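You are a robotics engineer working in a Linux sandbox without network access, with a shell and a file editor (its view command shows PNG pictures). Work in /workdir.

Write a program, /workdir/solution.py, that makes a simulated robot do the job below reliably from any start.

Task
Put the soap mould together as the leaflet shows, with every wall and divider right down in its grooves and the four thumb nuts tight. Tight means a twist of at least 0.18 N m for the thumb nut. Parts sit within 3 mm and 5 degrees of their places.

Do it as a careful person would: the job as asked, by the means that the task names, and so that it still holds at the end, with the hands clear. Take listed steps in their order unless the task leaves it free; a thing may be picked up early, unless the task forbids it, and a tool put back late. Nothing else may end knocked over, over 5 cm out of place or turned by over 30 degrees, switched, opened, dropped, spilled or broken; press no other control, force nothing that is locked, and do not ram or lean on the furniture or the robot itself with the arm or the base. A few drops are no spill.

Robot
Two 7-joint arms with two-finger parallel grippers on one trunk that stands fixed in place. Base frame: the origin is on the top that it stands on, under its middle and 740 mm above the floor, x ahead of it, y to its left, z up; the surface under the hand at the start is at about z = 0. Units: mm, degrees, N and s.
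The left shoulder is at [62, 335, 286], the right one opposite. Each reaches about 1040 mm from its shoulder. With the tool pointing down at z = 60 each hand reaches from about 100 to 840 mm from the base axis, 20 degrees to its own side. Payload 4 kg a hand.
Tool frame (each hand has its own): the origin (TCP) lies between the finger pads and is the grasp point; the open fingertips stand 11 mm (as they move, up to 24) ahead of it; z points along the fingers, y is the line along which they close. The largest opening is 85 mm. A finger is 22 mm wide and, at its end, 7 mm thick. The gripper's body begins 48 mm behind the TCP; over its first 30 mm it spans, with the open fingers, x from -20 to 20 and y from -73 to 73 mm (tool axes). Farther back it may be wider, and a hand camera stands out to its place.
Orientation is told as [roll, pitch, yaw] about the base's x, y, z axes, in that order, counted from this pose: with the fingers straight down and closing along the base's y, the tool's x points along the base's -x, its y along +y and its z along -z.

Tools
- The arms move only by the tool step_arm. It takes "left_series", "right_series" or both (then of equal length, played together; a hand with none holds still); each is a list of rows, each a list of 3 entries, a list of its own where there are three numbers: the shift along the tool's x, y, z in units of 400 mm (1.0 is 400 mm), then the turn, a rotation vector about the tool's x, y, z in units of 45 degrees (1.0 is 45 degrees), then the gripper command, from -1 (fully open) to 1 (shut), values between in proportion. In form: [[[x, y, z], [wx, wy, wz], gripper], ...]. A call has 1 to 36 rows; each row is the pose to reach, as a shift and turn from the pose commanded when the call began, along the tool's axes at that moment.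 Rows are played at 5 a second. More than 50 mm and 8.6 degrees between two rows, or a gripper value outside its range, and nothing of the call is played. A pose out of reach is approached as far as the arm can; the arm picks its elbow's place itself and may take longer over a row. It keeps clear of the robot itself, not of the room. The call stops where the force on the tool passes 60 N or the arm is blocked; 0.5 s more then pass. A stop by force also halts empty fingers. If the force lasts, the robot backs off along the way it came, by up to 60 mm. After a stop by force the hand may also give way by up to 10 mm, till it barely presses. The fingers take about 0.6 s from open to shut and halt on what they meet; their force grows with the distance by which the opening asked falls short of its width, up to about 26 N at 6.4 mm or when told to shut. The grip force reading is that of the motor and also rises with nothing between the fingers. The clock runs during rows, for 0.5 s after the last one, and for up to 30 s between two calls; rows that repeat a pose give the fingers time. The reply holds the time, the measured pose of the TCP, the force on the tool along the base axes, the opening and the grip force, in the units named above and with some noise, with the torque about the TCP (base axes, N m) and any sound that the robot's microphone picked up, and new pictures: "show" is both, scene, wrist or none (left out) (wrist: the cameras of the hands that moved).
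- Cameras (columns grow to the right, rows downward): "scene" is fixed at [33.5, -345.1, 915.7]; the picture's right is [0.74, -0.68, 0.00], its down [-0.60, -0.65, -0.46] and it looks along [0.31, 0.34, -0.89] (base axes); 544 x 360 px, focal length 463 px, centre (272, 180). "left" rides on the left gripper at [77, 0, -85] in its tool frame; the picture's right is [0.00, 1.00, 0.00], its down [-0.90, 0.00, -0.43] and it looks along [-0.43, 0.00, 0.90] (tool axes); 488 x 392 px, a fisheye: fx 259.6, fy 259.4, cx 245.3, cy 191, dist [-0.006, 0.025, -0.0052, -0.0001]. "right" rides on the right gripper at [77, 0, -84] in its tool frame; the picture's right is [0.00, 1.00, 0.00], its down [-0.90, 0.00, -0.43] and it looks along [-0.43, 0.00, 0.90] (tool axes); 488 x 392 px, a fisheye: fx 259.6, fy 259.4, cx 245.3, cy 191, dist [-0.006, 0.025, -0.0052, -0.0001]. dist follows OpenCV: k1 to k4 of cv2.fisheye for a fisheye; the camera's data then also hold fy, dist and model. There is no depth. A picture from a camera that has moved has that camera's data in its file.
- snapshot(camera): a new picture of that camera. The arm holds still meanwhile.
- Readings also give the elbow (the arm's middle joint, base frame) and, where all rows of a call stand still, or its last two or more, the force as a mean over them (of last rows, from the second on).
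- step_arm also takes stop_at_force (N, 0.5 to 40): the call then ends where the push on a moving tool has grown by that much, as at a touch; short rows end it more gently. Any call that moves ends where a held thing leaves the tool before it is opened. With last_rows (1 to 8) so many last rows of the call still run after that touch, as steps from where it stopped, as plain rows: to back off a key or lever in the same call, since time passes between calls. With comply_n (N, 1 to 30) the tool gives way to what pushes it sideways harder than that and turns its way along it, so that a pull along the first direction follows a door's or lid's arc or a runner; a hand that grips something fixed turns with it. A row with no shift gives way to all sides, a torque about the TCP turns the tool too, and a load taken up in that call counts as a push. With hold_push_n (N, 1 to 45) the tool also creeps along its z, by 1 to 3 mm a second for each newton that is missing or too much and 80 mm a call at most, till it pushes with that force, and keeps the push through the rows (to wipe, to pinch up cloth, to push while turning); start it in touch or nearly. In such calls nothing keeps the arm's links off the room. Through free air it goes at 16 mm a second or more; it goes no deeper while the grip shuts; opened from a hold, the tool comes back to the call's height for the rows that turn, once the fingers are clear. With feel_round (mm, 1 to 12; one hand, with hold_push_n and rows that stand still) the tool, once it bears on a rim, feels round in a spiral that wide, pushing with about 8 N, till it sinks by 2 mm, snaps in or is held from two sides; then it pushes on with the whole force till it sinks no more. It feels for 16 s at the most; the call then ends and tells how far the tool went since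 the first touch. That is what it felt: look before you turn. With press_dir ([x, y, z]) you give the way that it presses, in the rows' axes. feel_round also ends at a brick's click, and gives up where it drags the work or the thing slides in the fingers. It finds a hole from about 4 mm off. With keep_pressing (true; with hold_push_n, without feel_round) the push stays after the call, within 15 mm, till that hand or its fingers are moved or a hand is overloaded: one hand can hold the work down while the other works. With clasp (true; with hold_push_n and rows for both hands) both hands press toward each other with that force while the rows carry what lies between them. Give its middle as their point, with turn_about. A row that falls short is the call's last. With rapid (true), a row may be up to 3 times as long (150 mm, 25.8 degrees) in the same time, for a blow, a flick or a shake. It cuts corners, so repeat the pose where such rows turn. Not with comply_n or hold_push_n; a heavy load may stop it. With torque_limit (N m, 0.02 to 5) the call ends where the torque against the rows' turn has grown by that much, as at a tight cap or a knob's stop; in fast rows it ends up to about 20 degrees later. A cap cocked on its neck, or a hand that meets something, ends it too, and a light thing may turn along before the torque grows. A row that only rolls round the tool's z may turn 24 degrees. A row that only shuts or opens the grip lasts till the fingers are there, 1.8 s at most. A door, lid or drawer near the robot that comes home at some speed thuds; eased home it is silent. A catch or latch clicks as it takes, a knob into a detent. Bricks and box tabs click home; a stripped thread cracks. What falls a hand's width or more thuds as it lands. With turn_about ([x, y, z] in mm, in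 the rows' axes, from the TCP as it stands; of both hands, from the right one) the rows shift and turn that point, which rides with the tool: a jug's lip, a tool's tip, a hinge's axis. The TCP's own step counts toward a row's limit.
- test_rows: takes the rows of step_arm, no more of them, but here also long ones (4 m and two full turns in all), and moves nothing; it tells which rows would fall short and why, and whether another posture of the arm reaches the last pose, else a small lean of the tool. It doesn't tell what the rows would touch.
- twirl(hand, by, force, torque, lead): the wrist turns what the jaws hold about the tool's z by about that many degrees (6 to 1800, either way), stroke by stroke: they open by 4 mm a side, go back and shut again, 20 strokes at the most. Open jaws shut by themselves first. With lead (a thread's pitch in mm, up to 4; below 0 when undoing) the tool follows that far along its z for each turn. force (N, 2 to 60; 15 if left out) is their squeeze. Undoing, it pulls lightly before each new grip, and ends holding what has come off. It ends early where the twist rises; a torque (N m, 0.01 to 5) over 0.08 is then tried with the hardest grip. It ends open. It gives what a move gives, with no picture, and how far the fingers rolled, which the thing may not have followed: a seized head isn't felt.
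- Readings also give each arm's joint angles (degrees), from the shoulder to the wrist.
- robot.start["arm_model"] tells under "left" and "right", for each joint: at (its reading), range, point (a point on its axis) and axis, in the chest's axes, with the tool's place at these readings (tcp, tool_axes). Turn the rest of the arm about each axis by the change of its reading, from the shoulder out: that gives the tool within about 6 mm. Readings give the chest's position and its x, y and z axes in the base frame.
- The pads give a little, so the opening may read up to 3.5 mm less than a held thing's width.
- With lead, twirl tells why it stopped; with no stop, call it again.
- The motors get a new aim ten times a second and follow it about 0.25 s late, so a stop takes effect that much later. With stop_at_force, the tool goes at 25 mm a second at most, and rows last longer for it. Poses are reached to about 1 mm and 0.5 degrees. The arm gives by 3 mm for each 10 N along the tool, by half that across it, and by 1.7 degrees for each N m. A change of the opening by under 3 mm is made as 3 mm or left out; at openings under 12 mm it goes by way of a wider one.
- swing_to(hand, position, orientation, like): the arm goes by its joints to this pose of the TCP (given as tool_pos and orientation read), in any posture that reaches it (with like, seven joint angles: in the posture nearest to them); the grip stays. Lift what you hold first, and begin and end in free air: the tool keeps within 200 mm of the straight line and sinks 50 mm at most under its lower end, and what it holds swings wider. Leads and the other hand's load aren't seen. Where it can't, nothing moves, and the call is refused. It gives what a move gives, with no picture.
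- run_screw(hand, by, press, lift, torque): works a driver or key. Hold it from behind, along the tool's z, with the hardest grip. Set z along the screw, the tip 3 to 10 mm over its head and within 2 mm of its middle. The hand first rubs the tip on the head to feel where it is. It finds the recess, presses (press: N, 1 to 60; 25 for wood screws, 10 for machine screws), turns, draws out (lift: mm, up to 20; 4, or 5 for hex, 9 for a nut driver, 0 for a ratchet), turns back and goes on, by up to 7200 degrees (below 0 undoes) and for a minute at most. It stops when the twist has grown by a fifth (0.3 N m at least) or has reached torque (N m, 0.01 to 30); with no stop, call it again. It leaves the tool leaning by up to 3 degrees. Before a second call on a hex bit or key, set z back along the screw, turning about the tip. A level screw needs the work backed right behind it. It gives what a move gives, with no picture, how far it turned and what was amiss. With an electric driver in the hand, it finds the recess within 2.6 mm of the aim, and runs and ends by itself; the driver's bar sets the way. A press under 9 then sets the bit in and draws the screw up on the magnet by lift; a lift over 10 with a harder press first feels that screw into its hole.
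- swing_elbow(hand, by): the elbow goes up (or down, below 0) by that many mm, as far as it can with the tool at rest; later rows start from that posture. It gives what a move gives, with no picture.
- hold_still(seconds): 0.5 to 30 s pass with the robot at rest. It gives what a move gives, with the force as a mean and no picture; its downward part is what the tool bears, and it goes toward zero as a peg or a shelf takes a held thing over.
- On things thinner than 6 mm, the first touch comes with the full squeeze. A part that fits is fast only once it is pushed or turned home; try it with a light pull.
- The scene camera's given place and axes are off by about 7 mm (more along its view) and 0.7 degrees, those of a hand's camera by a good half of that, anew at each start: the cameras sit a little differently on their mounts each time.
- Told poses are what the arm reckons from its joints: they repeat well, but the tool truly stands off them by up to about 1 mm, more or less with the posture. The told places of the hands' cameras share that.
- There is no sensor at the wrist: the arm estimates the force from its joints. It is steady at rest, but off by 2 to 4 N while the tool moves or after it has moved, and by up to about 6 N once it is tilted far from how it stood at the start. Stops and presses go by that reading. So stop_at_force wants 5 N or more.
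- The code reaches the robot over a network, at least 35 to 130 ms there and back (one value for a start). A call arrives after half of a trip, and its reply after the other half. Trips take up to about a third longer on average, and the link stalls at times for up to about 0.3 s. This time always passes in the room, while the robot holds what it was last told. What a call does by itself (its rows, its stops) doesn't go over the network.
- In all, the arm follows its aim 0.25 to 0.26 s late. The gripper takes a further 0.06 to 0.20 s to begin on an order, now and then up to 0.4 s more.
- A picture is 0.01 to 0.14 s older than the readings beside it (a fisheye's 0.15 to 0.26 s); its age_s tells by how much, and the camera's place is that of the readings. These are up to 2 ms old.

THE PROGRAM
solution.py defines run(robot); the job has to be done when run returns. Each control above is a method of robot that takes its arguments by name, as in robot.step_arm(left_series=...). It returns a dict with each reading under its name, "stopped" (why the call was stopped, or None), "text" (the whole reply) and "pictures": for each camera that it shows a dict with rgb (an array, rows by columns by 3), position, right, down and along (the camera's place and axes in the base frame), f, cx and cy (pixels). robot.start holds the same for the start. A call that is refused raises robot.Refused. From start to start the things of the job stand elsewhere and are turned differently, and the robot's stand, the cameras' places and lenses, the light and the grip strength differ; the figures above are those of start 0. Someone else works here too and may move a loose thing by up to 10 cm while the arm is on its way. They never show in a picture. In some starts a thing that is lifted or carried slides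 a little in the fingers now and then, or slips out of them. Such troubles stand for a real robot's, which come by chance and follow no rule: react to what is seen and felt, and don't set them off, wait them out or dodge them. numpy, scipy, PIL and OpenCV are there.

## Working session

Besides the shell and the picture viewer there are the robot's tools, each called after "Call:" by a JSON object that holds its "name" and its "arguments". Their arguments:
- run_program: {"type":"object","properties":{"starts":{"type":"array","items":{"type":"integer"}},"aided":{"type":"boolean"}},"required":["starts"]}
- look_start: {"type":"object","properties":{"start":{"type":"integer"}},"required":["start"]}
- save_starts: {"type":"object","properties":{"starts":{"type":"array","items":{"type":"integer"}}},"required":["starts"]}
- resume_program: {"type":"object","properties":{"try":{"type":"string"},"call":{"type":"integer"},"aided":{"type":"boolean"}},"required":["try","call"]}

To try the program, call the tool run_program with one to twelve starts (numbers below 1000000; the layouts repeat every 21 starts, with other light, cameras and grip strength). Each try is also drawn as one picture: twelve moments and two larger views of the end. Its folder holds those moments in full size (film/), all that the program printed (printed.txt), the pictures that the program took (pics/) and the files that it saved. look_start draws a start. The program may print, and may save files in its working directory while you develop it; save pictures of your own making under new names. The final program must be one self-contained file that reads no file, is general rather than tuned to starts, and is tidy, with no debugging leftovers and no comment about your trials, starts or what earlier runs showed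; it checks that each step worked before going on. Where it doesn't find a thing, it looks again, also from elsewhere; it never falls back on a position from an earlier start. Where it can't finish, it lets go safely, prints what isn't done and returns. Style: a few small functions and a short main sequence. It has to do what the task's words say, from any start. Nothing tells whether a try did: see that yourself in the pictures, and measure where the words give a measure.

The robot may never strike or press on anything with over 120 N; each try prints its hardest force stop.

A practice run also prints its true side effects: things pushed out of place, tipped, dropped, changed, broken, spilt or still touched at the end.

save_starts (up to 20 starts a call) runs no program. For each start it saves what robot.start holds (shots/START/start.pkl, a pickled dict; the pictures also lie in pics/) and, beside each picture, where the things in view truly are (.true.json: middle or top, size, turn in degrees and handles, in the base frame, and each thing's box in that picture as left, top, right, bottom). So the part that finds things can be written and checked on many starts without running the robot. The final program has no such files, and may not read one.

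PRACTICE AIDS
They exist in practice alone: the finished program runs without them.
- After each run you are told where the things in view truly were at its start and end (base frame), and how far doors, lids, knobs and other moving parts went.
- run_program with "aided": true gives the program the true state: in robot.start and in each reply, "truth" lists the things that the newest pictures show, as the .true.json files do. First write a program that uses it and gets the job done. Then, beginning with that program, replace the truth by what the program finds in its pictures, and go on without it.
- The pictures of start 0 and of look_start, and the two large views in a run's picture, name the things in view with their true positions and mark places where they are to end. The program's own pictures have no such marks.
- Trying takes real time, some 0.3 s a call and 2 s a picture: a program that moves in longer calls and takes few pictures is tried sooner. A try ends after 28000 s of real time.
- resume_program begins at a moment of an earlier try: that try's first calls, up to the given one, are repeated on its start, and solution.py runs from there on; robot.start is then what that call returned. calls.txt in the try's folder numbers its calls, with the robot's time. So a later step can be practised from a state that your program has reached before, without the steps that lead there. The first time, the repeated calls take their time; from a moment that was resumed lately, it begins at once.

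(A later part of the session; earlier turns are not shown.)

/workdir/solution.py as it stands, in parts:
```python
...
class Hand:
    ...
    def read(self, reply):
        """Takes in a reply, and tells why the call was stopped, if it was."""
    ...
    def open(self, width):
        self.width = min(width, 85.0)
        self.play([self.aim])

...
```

Call:
{"name": "run_program", "arguments": {"starts": [200,201,202,203,204,205,206,207,208,209]}}

```text
start 200: the program ran to its end; ended at 1675 s after 561 calls; force stops 0; side effects: none; picture: runs/029_start200/film.png
truly, at the start (base frame, mm): mould base middle [360.0, 140.0, 53.0], turned -90.0 degrees; long wall middle [330.0, 370.0, 34.0], turned 0.0 degrees; end wall middle [252.0, -150.0, 34.0], turned 180.0 degrees; clamp bar middle [310.0, -258.0, 25.0], turned -90.0 degrees; long wall middle [330.0, 316.0, 34.0], turned 0.0 degrees; end wall middle [408.0, -150.0, 34.0], turned 0.0 degrees; clamp bar middle [310.0, -312.0, 25.0], turned -90.0 degrees; long divider middle [330.0, 425.0, 30.0], turned 0.0 degrees; short divider middle [256.0, -205.0, 30.0], turned 0.0 degrees; short divider middle [404.0, -205.0, 30.0], turned 0.0 degrees; short divider middle [300.0, 480.0, 30.0], turned 0.0 degrees; thumb nut middle [205.0, 245.0, 17.0], turned -90.0 degrees; thumb nut middle [187.0, 186.0, 17.0], turned 5.0 degrees; thumb nut middle [193.0, 136.0, 17.0], turned 56.0 degrees; thumb nut middle [205.0, 50.0, 17.0], turned -90.0 degrees; mould leaflet middle [595.0, 95.0, 133.0], turned -90.0 degrees
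truly, at the end (base frame, mm): mould base middle [360.0, 140.0, 53.0], turned -90.0 degrees; long wall middle [289.0, 141.0, 46.0], turned -90.0 degrees; end wall middle [361.0, 245.0, 46.0], turned 180.0 degrees; clamp bar middle [360.0, 245.0, 77.0], turned -91.0 degrees; long wall middle [431.0, 140.0, 46.0], turned 90.0 degrees; end wall middle [359.0, 36.0, 46.0], turned 0.0 degrees; clamp bar middle [360.0, 37.0, 77.0], turned -90.0 degrees; long divider middle [360.0, 141.0, 48.0], turned -90.0 degrees; short divider middle [359.0, 91.0, 48.0], turned 0.0 degrees; short divider middle [360.0, 141.0, 48.0], turned 0.0 degrees; short divider middle [360.0, 191.0, 48.0], turned 0.0 degrees; thumb nut middle [266.0, 245.0, 91.0], turned 32.0 degrees; thumb nut middle [265.0, 37.0, 91.0], turned -100.0 degrees; thumb nut middle [453.0, 36.0, 91.0], turned 16.0 degrees; thumb nut middle [454.0, 244.0, 91.0], turned -157.0 degrees; blue t-shirt middle [111.0, 672.0, 37.0], its own corners (two of the hem, then the upper outer ends) [[93.0, 630.0, 8.0], [98.0, 696.0, 7.0], [93.0, 763.0, 7.0], [154.0, 617.0, 7.0]], the middle of its top edge [121.0, 711.0, 42.0], 20% lying open
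The mould is together and its nuts are tight.

start 201: the program ran to its end; ended at 1926 s after 690 calls; force stops 0; side effects: none; picture: runs/029_start201/film.png
truly, at the start (base frame, mm): mould base middle [410.0, 138.0, 53.0], turned -90.0 degrees; long wall middle [379.0, 368.0, 34.0], turned 0.0 degrees; end wall middle [303.0, -152.0, 34.0], turned -180.0 degrees; clamp bar middle [361.0, -260.0, 25.0], turned -90.0 degrees; long wall middle [379.0, 314.0, 34.0], turned 0.0 degrees; end wall middle [459.0, -152.0, 34.0], turned 0.0 degrees; clamp bar middle [361.0, -314.0, 25.0], turned -90.0 degrees; long divider middle [379.0, 423.0, 30.0], turned 0.0 degrees; short divider middle [307.0, -207.0, 30.0], turned 0.0 degrees; short divider middle [455.0, -207.0, 30.0], turned 0.0 degrees; short divider middle [349.0, 478.0, 30.0], turned 0.0 degrees; thumb nut middle [255.0, 243.0, 17.0], turned -90.0 degrees; thumb nut middle [255.0, 178.0, 17.0], turned -90.0 degrees; thumb nut middle [238.0, 136.0, 17.0], turned -96.0 degrees; thumb nut middle [249.0, 55.0, 17.0], turned -80.0 degrees; mould board middle [380.0, 93.0, 11.0], turned -90.0 degrees
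truly, at the end (base frame, mm): mould base middle [410.0, 139.0, 53.0], turned -90.0 degrees; long wall middle [481.0, 139.0, 46.0], turned 90.0 degrees; end wall middle [410.0, 243.0, 46.0], turned 180.0 degrees; clamp bar middle [411.0, 243.0, 77.0], turned -90.0 degrees; long wall middle [339.0, 139.0, 46.0], turned -90.0 degrees; end wall middle [410.0, 35.0, 46.0], turned 0.0 degrees; clamp bar middle [410.0, 35.0, 77.0], turned -90.0 degrees; long divider middle [410.0, 138.0, 48.0], turned -90.0 degrees; short divider middle [410.0, 88.0, 48.0], turned 0.0 degrees; short divider middle [410.0, 188.0, 48.0], turned 0.0 degrees; short divider middle [409.0, 138.0, 48.0], turned 180.0 degrees; thumb nut middle [504.0, 34.0, 91.0], turned -114.0 degrees; thumb nut middle [316.0, 243.0, 91.0], turned 7.0 degrees; thumb nut middle [504.0, 242.0, 91.0], turned 161.0 degrees; thumb nut middle [316.0, 35.0, 91.0], turned 174.0 degrees; blue t-shirt middle [161.0, 672.0, 37.0], its own corners (two of the hem, then the upper outer ends) [[143.0, 630.0, 8.0], [148.0, 696.0, 7.0], [143.0, 763.0, 7.0], [204.0, 617.0, 7.0]], the middle of its top edge [171.0, 711.0, 42.0], 20% lying open
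Setback: the long divider slipped out of the fingers
Setback: the short divider slipped out of the fingers
Setback: the short divider lay too close to something
Setback: the short divider is not where it was
Setback: the short divider lay too close to something
The mould is together and its nuts are tight.

start 202: the program ran to its end; ended at 1640 s after 558 calls; force stops 0; side effects: none; picture: runs/029_start202/film.png
truly, at the start (base frame, mm): mould base middle [410.0, 140.0, 53.0], turned -90.0 degrees; long wall middle [380.0, 370.0, 34.0], turned 0.0 degrees; end wall middle [302.0, -150.0, 34.0], turned 180.0 degrees; clamp bar middle [360.0, -258.0, 25.0], turned -90.0 degrees; long wall middle [380.0, 316.0, 34.0], turned 0.0 degrees; end wall middle [458.0, -150.0, 34.0], turned 0.0 degrees; clamp bar middle [360.0, -312.0, 25.0], turned -90.0 degrees; long divider middle [380.0, 425.0, 30.0], turned 0.0 degrees; short divider middle [306.0, -205.0, 30.0], turned 0.0 degrees; short divider middle [454.0, -205.0, 30.0], turned 0.0 degrees; short divider middle [350.0, 480.0, 30.0], turned 0.0 degrees; thumb nut middle [238.0, 230.0, 17.0], turned -107.0 degrees; thumb nut middle [255.0, 180.0, 17.0], turned -90.0 degrees; thumb nut middle [255.0, 115.0, 17.0], turned -90.0 degrees; thumb nut middle [255.0, 50.0, 17.0], turned -90.0 degrees; mould leaflet middle [645.0, 95.0, 133.0], turned -90.0 degrees
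truly, at the end (base frame, mm): mould base middle [410.0, 140.0, 53.0], turned -90.0 degrees; long wall middle [481.0, 140.0, 46.0], turned 90.0 degrees; end wall middle [410.0, 244.0, 46.0], turned -180.0 degrees; clamp bar middle [410.0, 244.0, 77.0], turned -90.0 degrees; long wall middle [338.0, 140.0, 46.0], turned -90.0 degrees; end wall middle [409.0, 36.0, 46.0], turned 0.0 degrees; clamp bar middle [410.0, 37.0, 77.0], turned -90.0 degrees; long divider middle [410.0, 140.0, 48.0], turned -90.0 degrees; short divider middle [409.0, 90.0, 48.0], turned 0.0 degrees; short divider middle [409.0, 140.0, 48.0], turned 0.0 degrees; short divider middle [410.0, 190.0, 48.0], turned 0.0 degrees; thumb nut middle [316.0, 244.0, 91.0], turned -113.0 degrees; thumb nut middle [504.0, 36.0, 91.0], turned -117.0 degrees; thumb nut middle [504.0, 244.0, 91.0], turned 178.0 degrees; thumb nut middle [316.0, 36.0, 91.0], turned -126.0 degrees; blue t-shirt middle [161.0, 672.0, 37.0], its own corners (two of the hem, then the upper outer ends) [[143.0, 630.0, 8.0], [148.0, 696.0, 7.0], [143.0, 763.0, 7.0], [204.0, 617.0, 7.0]], the middle of its top edge [171.0, 711.0, 42.0], 20% lying open
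The mould is together and its nuts are tight.

start 203: the program ran to its end; ended at 1641 s after 587 calls; force stops 0; side effects: none; picture: runs/029_start203/film.png
truly, at the start (base frame, mm): mould base middle [405.0, 144.0, 53.0], turned -91.0 degrees; long wall middle [380.0, 375.0, 34.0], turned -1.0 degrees; end wall middle [291.0, -143.0, 34.0], turned 179.0 degrees; clamp bar middle [347.0, -253.0, 25.0], turned -91.0 degrees; long wall middle [379.0, 321.0, 34.0], turned -1.0 degrees; end wall middle [447.0, -147.0, 34.0], turned -1.0 degrees; clamp bar middle [346.0, -307.0, 25.0], turned -91.0 degrees; long divider middle [381.0, 430.0, 30.0], turned -1.0 degrees; short divider middle [294.0, -198.0, 30.0], turned -1.0 degrees; short divider middle [442.0, -202.0, 30.0], turned -1.0 degrees; short divider middle [352.0, 485.0, 30.0], turned -1.0 degrees; thumb nut middle [259.0, 234.0, 17.0], turned 1.0 degrees; thumb nut middle [251.0, 187.0, 17.0], turned -91.0 degrees; thumb nut middle [235.0, 116.0, 17.0], turned -83.0 degrees; thumb nut middle [213.0, 60.0, 10.0], turned 131.0 degrees; mould leaflet middle [647.0, 117.0, 133.0], turned -90.0 degrees
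truly, at the end (base frame, mm): mould base middle [405.0, 145.0, 53.0], turned -91.0 degrees; long wall middle [476.0, 143.0, 46.0], turned 89.0 degrees; end wall middle [407.0, 248.0, 46.0], turned 179.0 degrees; clamp bar middle [403.0, 41.0, 77.0], turned -91.0 degrees; long wall middle [333.0, 146.0, 46.0], turned -91.0 degrees; end wall middle [402.0, 41.0, 46.0], turned -1.0 degrees; clamp bar middle [408.0, 249.0, 77.0], turned -92.0 degrees; long divider middle [405.0, 145.0, 48.0], turned -91.0 degrees; short divider middle [405.0, 145.0, 48.0], turned -1.0 degrees; short divider middle [404.0, 95.0, 48.0], turned -1.0 degrees; short divider middle [406.0, 195.0, 48.0], turned -1.0 degrees; thumb nut middle [313.0, 251.0, 91.0], turned -20.0 degrees; thumb nut middle [501.0, 246.0, 91.0], turned -160.0 degrees; thumb nut middle [496.0, 38.0, 91.0], turned 130.0 degrees; thumb nut middle [308.0, 43.0, 91.0], turned 90.0 degrees; blue t-shirt middle [161.0, 672.0, 37.0], its own corners (two of the hem, then the upper outer ends) [[143.0, 630.0, 8.0], [148.0, 696.0, 7.0], [143.0, 763.0, 7.0], [204.0, 617.0, 7.0]], the middle of its top edge [171.0, 711.0, 42.0], 20% lying open
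Setback: the short divider slipped out of the fingers
The mould is together and its nuts are tight.

start 204: the program ran to its end; ended at 2302 s after 848 calls; force stops 0; side effects: none; picture: runs/029_start204/film.png
truly, at the start (base frame, mm): mould base middle [410.0, 140.0, 53.0], turned -90.0 degrees; long wall middle [380.0, 370.0, 34.0], turned 0.0 degrees; end wall middle [302.0, -150.0, 34.0], turned 180.0 degrees; clamp bar middle [360.0, -258.0, 25.0], turned -90.0 degrees; long wall middle [380.0, 316.0, 34.0], turned 0.0 degrees; end wall middle [458.0, -150.0, 34.0], turned 0.0 degrees; clamp bar middle [360.0, -312.0, 25.0], turned -90.0 degrees; long divider middle [380.0, 425.0, 30.0], turned 0.0 degrees; short divider middle [306.0, -205.0, 30.0], turned 0.0 degrees; short divider middle [454.0, -205.0, 30.0], turned 0.0 degrees; short divider middle [350.0, 480.0, 30.0], turned 0.0 degrees; thumb nut middle [255.0, 245.0, 17.0], turned -90.0 degrees; thumb nut middle [255.0, 180.0, 17.0], turned -90.0 degrees; thumb nut middle [266.0, 113.0, 17.0], turned -70.0 degrees; thumb nut middle [255.0, 50.0, 17.0], turned -90.0 degrees; mould leaflet middle [645.0, 95.0, 133.0], turned -90.0 degrees
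truly, at the end (base frame, mm): mould base middle [410.0, 140.0, 53.0], turned -90.0 degrees; long wall middle [481.0, 140.0, 46.0], turned 90.0 degrees; end wall middle [410.0, 244.0, 46.0], turned 180.0 degrees; clamp bar middle [410.0, 245.0, 77.0], turned -91.0 degrees; long wall middle [339.0, 140.0, 46.0], turned -90.0 degrees; end wall middle [409.0, 36.0, 46.0], turned 0.0 degrees; clamp bar middle [409.0, 37.0, 77.0], turned -90.0 degrees; long divider middle [409.0, 140.0, 48.0], turned -90.0 degrees; short divider middle [409.0, 140.0, 48.0], turned 0.0 degrees; short divider middle [410.0, 191.0, 48.0], turned 0.0 degrees; short divider middle [409.0, 90.0, 48.0], turned 180.0 degrees; thumb nut middle [316.0, 245.0, 91.0], turned -102.0 degrees; thumb nut middle [315.0, 37.0, 91.0], turned 142.0 degrees; thumb nut middle [503.0, 36.0, 91.0], turned -115.0 degrees; thumb nut middle [504.0, 244.0, 91.0], turned 177.0 degrees; blue t-shirt middle [161.0, 672.0, 37.0], its own corners (two of the hem, then the upper outer ends) [[143.0, 630.0, 8.0], [148.0, 696.0, 7.0], [143.0, 763.0, 7.0], [204.0, 617.0, 7.0]], the middle of its top edge [171.0, 711.0, 42.0], 20% lying open
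Setback: the end wall did not go in
Setback: the end wall did not go in
Setback: a long wall does not stay upright
Setback: the long divider did not go in
Setback: the long divider did not go in
Setback: the short divider slipped out of the fingers
Setback: the short divider lay too close to something
Setback: the short divider lay too close to something
Setback: the short divider did not go in
Setback: the short divider did not go in
The mould is together and its nuts are tight.

start 205: the program ran to its end; ended at 1651 s after 572 calls; force stops 0; side effects: none; picture: runs/029_start205/film.png
truly, at the start (base frame, mm): mould base middle [410.0, 140.0, 53.0], turned -90.0 degrees; long wall middle [380.0, 370.0, 34.0], turned 0.0 degrees; end wall middle [302.0, -150.0, 34.0], turned 180.0 degrees; clamp bar middle [360.0, -258.0, 25.0], turned -90.0 degrees; long wall middle [380.0, 316.0, 34.0], turned 0.0 degrees; end wall middle [458.0, -150.0, 34.0], turned 0.0 degrees; clamp bar middle [360.0, -312.0, 25.0], turned -90.0 degrees; long divider middle [380.0, 425.0, 30.0], turned 0.0 degrees; short divider middle [306.0, -205.0, 30.0], turned 0.0 degrees; short divider middle [454.0, -205.0, 30.0], turned 0.0 degrees; short divider middle [350.0, 480.0, 30.0], turned 0.0 degrees; thumb nut middle [255.0, 245.0, 17.0], turned -90.0 degrees; thumb nut middle [255.0, 180.0, 17.0], turned -90.0 degrees; thumb nut middle [248.0, 99.0, 17.0], turned 56.0 degrees; thumb nut middle [255.0, 50.0, 17.0], turned -90.0 degrees; mould leaflet middle [647.0, 100.0, 133.0], turned -90.0 degrees
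truly, at the end (base frame, mm): mould base middle [409.0, 140.0, 53.0], turned -90.0 degrees; long wall middle [480.0, 140.0, 46.0], turned 90.0 degrees; end wall middle [410.0, 245.0, 46.0], turned 180.0 degrees; clamp bar middle [409.0, 37.0, 77.0], turned -90.0 degrees; long wall middle [338.0, 141.0, 46.0], turned -90.0 degrees; end wall middle [409.0, 36.0, 46.0], turned 0.0 degrees; clamp bar middle [411.0, 245.0, 77.0], turned -90.0 degrees; long divider middle [409.0, 140.0, 48.0], turned -90.0 degrees; short divider middle [409.0, 141.0, 48.0], turned 0.0 degrees; short divider middle [409.0, 91.0, 48.0], turned 0.0 degrees; short divider middle [409.0, 190.0, 48.0], turned 0.0 degrees; thumb nut middle [316.0, 245.0, 91.0], turned -84.0 degrees; thumb nut middle [504.0, 244.0, 91.0], turned -173.0 degrees; thumb nut middle [503.0, 36.0, 91.0], turned -12.0 degrees; thumb nut middle [315.0, 37.0, 91.0], turned -89.0 degrees; blue t-shirt middle [161.0, 672.0, 37.0], its own corners (two of the hem, then the upper outer ends) [[143.0, 630.0, 8.0], [148.0, 696.0, 7.0], [143.0, 763.0, 7.0], [204.0, 617.0, 7.0]], the middle of its top edge [171.0, 711.0, 42.0], 20% lying open
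The mould is together and its nuts are tight.

start 206: the program ran to its end; ended at 1653 s after 565 calls; force stops 0; side effects: none; picture: runs/029_start206/film.png
truly, at the start (base frame, mm): mould base middle [410.0, 140.0, 53.0], turned -90.0 degrees; long wall middle [380.0, 370.0, 34.0], turned 0.0 degrees; end wall middle [302.0, -150.0, 34.0], turned 180.0 degrees; clamp bar middle [360.0, -258.0, 25.0], turned -90.0 degrees; long wall middle [380.0, 316.0, 34.0], turned 0.0 degrees; end wall middle [458.0, -150.0, 34.0], turned 0.0 degrees; clamp bar middle [360.0, -312.0, 25.0], turned -90.0 degrees; long divider middle [380.0, 425.0, 30.0], turned 0.0 degrees; short divider middle [306.0, -205.0, 30.0], turned 0.0 degrees; short divider middle [454.0, -205.0, 30.0], turned 0.0 degrees; short divider middle [350.0, 480.0, 30.0], turned 0.0 degrees; thumb nut middle [270.0, 264.0, 17.0], turned -81.0 degrees; thumb nut middle [240.0, 183.0, 17.0], turned 137.0 degrees; thumb nut middle [255.0, 115.0, 17.0], turned -90.0 degrees; thumb nut middle [259.0, 73.0, 17.0], turned -3.0 degrees; mould board middle [380.0, 95.0, 11.0], turned -90.0 degrees
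truly, at the end (base frame, mm): mould base middle [410.0, 140.0, 53.0], turned -90.0 degrees; long wall middle [481.0, 141.0, 46.0], turned 90.0 degrees; end wall middle [410.0, 245.0, 46.0], turned -180.0 degrees; clamp bar middle [410.0, 37.0, 77.0], turned -90.0 degrees; long wall middle [339.0, 141.0, 46.0], turned -90.0 degrees; end wall middle [410.0, 37.0, 46.0], turned 0.0 degrees; clamp bar middle [411.0, 245.0, 77.0], turned -90.0 degrees; long divider middle [410.0, 141.0, 48.0], turned -90.0 degrees; short divider middle [410.0, 141.0, 48.0], turned 0.0 degrees; short divider middle [409.0, 91.0, 48.0], turned 0.0 degrees; short divider middle [409.0, 191.0, 48.0], turned 0.0 degrees; thumb nut middle [316.0, 36.0, 91.0], turned -99.0 degrees; thumb nut middle [316.0, 244.0, 91.0], turned 114.0 degrees; thumb nut middle [504.0, 36.0, 91.0], turned 103.0 degrees; thumb nut middle [504.0, 244.0, 91.0], turned -90.0 degrees; blue t-shirt middle [161.0, 672.0, 37.0], its own corners (two of the hem, then the upper outer ends) [[143.0, 630.0, 8.0], [148.0, 696.0, 7.0], [143.0, 763.0, 7.0], [204.0, 617.0, 7.0]], the middle of its top edge [171.0, 711.0, 42.0], 20% lying open
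The mould is together and its nuts are tight.

start 207: the program ran to its end; ended at 1756 s after 642 calls; force stops 0; side effects: none; picture: runs/029_start207/film.png
truly, at the start (base frame, mm): mould base middle [310.0, 140.0, 53.0], turned -90.0 degrees; long wall middle [280.0, 370.0, 34.0], turned 0.0 degrees; end wall middle [202.0, -150.0, 34.0], turned 180.0 degrees; clamp bar middle [260.0, -258.0, 25.0], turned -90.0 degrees; long wall middle [280.0, 316.0, 34.0], turned 0.0 degrees; end wall middle [358.0, -150.0, 34.0], turned 0.0 degrees; clamp bar middle [260.0, -312.0, 25.0], turned -90.0 degrees; long divider middle [280.0, 425.0, 30.0], turned 0.0 degrees; short divider middle [206.0, -205.0, 30.0], turned 0.0 degrees; short divider middle [354.0, -205.0, 30.0], turned 0.0 degrees; short divider middle [250.0, 480.0, 30.0], turned 0.0 degrees; thumb nut middle [121.0, 232.0, 12.0], turned 50.0 degrees; thumb nut middle [155.0, 180.0, 17.0], turned -90.0 degrees; thumb nut middle [121.0, 120.0, 10.0], turned 23.0 degrees; thumb nut middle [155.0, 50.0, 17.0], turned -90.0 degrees; mould leaflet middle [545.0, 95.0, 133.0], turned -90.0 degrees
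truly, at the end (base frame, mm): mould base middle [310.0, 140.0, 53.0], turned -90.0 degrees; long wall middle [381.0, 139.0, 46.0], turned 90.0 degrees; end wall middle [311.0, 244.0, 46.0], turned 180.0 degrees; clamp bar middle [311.0, 244.0, 77.0], turned -90.0 degrees; long wall middle [239.0, 141.0, 46.0], turned -90.0 degrees; end wall middle [309.0, 36.0, 46.0], turned 0.0 degrees; clamp bar middle [310.0, 36.0, 77.0], turned -90.0 degrees; long divider middle [310.0, 140.0, 48.0], turned -90.0 degrees; short divider middle [310.0, 140.0, 48.0], turned 179.0 degrees; short divider middle [310.0, 90.0, 48.0], turned 0.0 degrees; short divider middle [310.0, 190.0, 48.0], turned 0.0 degrees; thumb nut middle [216.0, 244.0, 91.0], turned 15.0 degrees; thumb nut middle [404.0, 36.0, 91.0], turned -121.0 degrees; thumb nut middle [216.0, 36.0, 91.0], turned -59.0 degrees; thumb nut middle [404.0, 244.0, 91.0], turned -73.0 degrees; mould leaflet middle [545.0, 95.0, 133.0], turned -90.0 degrees
Setback: no hand can get at the thumb nut
The mould is together and its nuts are tight.

start 208: the program ran to its end; ended at 1649 s after 552 calls; force stops 0; side effects: none; picture: runs/029_start208/film.png
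truly, at the start (base frame, mm): mould base middle [404.0, 146.0, 53.0], turned -90.0 degrees; long wall middle [373.0, 376.0, 34.0], turned 0.0 degrees; end wall middle [298.0, -145.0, 34.0], turned -180.0 degrees; clamp bar middle [357.0, -252.0, 25.0], turned -90.0 degrees; long wall middle [373.0, 322.0, 34.0], turned 0.0 degrees; end wall middle [454.0, -144.0, 34.0], turned 0.0 degrees; clamp bar middle [357.0, -306.0, 25.0], turned -90.0 degrees; long divider middle [373.0, 431.0, 30.0], turned 0.0 degrees; short divider middle [302.0, -200.0, 30.0], turned 0.0 degrees; short divider middle [450.0, -199.0, 30.0], turned 0.0 degrees; short divider middle [342.0, 485.0, 30.0], turned 0.0 degrees; thumb nut middle [249.0, 250.0, 17.0], turned -90.0 degrees; thumb nut middle [249.0, 185.0, 17.0], turned -90.0 degrees; thumb nut middle [253.0, 138.0, 17.0], turned -158.0 degrees; thumb nut middle [250.0, 55.0, 17.0], turned -90.0 degrees; mould board middle [375.0, 101.0, 11.0], turned -90.0 degrees
truly, at the end (base frame, mm): mould base middle [402.0, 146.0, 53.0], turned -90.0 degrees; long wall middle [331.0, 146.0, 46.0], turned -90.0 degrees; end wall middle [403.0, 251.0, 46.0], turned -180.0 degrees; clamp bar middle [403.0, 251.0, 77.0], turned -90.0 degrees; long wall middle [474.0, 147.0, 46.0], turned 90.0 degrees; end wall middle [403.0, 42.0, 46.0], turned 0.0 degrees; clamp bar middle [403.0, 43.0, 77.0], turned -90.0 degrees; long divider middle [403.0, 147.0, 48.0], turned -90.0 degrees; short divider middle [403.0, 147.0, 48.0], turned 0.0 degrees; short divider middle [403.0, 97.0, 48.0], turned 0.0 degrees; short divider middle [402.0, 197.0, 48.0], turned 0.0 degrees; thumb nut middle [497.0, 250.0, 91.0], turned 132.0 degrees; thumb nut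 middle [309.0, 250.0, 91.0], turned -104.0 degrees; thumb nut middle [308.0, 42.0, 91.0], turned 80.0 degrees; thumb nut middle [496.0, 42.0, 91.0], turned -113.0 degrees; blue t-shirt middle [161.0, 672.0, 37.0], its own corners (two of the hem, then the upper outer ends) [[143.0, 630.0, 8.0], [148.0, 696.0, 7.0], [143.0, 763.0, 7.0], [204.0, 617.0, 7.0]], the middle of its top edge [171.0, 711.0, 42.0], 20% lying open
The mould is together and its nuts are tight.

start 209: the program ran to its end; ended at 1674 s after 582 calls; force stops 0; side effects: none; picture: runs/029_start209/film.png
truly, at the start (base frame, mm): mould base middle [310.0, 140.0, 53.0], turned -90.0 degrees; long wall middle [280.0, 370.0, 34.0], turned 0.0 degrees; end wall middle [202.0, -150.0, 34.0], turned -180.0 degrees; clamp bar middle [260.0, -258.0, 25.0], turned -90.0 degrees; long wall middle [280.0, 316.0, 34.0], turned 0.0 degrees; end wall middle [358.0, -150.0, 34.0], turned 0.0 degrees; clamp bar middle [260.0, -312.0, 25.0], turned -90.0 degrees; long divider middle [280.0, 425.0, 30.0], turned 0.0 degrees; short divider middle [206.0, -205.0, 30.0], turned 0.0 degrees; short divider middle [354.0, -205.0, 30.0], turned 0.0 degrees; short divider middle [250.0, 480.0, 30.0], turned 0.0 degrees; thumb nut middle [155.0, 245.0, 17.0], turned -90.0 degrees; thumb nut middle [134.0, 170.0, 17.0], turned 33.0 degrees; thumb nut middle [121.0, 105.0, 11.0], turned -159.0 degrees; thumb nut middle [155.0, 50.0, 17.0], turned -90.0 degrees; mould leaflet middle [545.0, 95.0, 133.0], turned -90.0 degrees
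truly, at the end (base frame, mm): mould base middle [310.0, 140.0, 53.0], turned -90.0 degrees; long wall middle [382.0, 140.0, 46.0], turned 90.0 degrees; end wall middle [311.0, 244.0, 46.0], turned 180.0 degrees; clamp bar middle [311.0, 243.0, 77.0], turned -90.0 degrees; long wall middle [239.0, 140.0, 46.0], turned -90.0 degrees; end wall middle [310.0, 36.0, 46.0], turned 0.0 degrees; clamp bar middle [310.0, 36.0, 77.0], turned -90.0 degrees; long divider middle [310.0, 140.0, 48.0], turned -90.0 degrees; short divider middle [310.0, 140.0, 48.0], turned 180.0 degrees; short divider middle [310.0, 90.0, 48.0], turned 0.0 degrees; short divider middle [310.0, 190.0, 48.0], turned 0.0 degrees; thumb nut middle [404.0, 36.0, 91.0], turned -161.0 degrees; thumb nut middle [216.0, 37.0, 91.0], turned -12.0 degrees; thumb nut middle [217.0, 244.0, 91.0], turned 136.0 degrees; thumb nut middle [405.0, 244.0, 91.0], turned -43.0 degrees; mould leaflet middle [545.0, 95.0, 133.0], turned -90.0 degrees
The mould is together and its nuts are tight.
```

```bash
cd /workdir && ls runs/029_start204 runs/029_start204/film | head -40; grep -i twirl runs/029_start204/calls.txt | tail -4 | cut -c1-400; cmp solution.py <(python3 - <<'E'
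import glob,sys
sys.stdout.write('\n\n\n'.join(open(f).read().strip('\n') for f in sorted(glob.glob('/workdir/src_029/[a-z]_*.py')))+'\n')
E
) && echo "solution.py is the version that was run"
```

```text
runs/029_start204:
calls.txt
film
film.png
pics
printed.txt
solution.py

runs/029_start204/film:
00_0s.png
01_55s.png
02_121s.png
03_208s.png
04_331s.png
05_520s.png
06_722s.png
07_992s.png
08_1224s.png
09_1592s.png
10_1893s.png
11_2302s.png
820 2210.1 s twirl
823 2225.6 s twirl
837 2275.1 s twirl
840 2291.6 s twirl
solution.py is the version that was run
```

View /workdir/runs/029_start204/film.png

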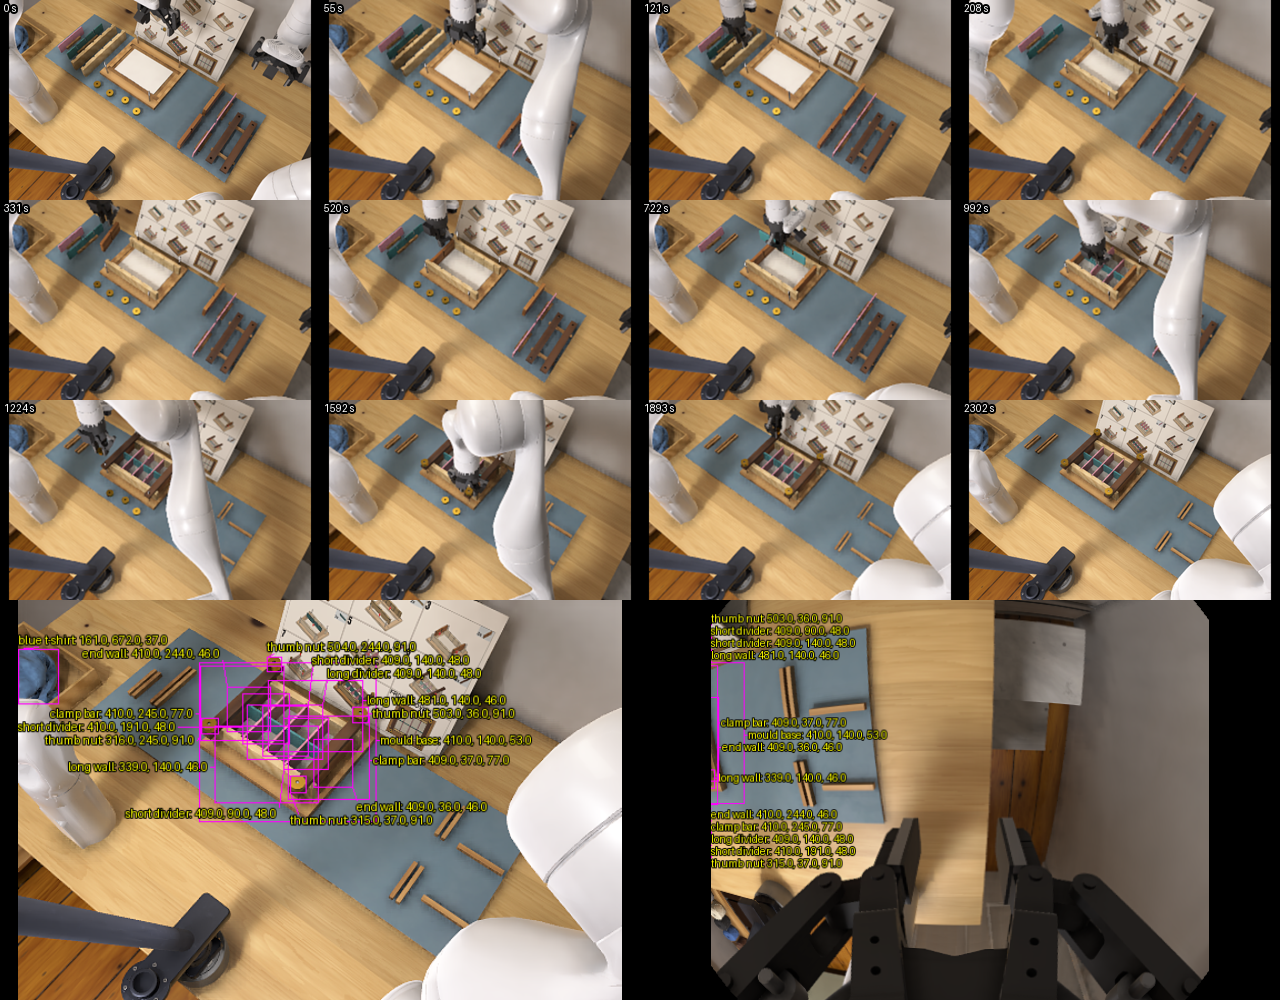

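```bash
cd /workdir && python3 -m py_compile solution.py && echo compiles && wc -l solution.py && grep -nE "open\(|pickle|truth|np\.load|imread|imwrite|\.save\(" solution.py | head; ls -la solution.py; ls runs | tail -12
```

```text
compiles
1500 solution.py
724:    def open(self, width):
730:        self.open(self.opening + ROOM)
1169:        hand.open(0)
1171:        hand.open(width + ROOM)
1236:        giver.open(0)
1318:        hand.open(0)
1346:    hand.open(0)
-rw-r--r-- 1 agent agent 77186 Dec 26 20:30 solution.py
027_start160
028_start158
029_start200
029_start201
029_start202
029_start203
029_start204
029_start205
029_start206
029_start207
029_start208
029_start209
```

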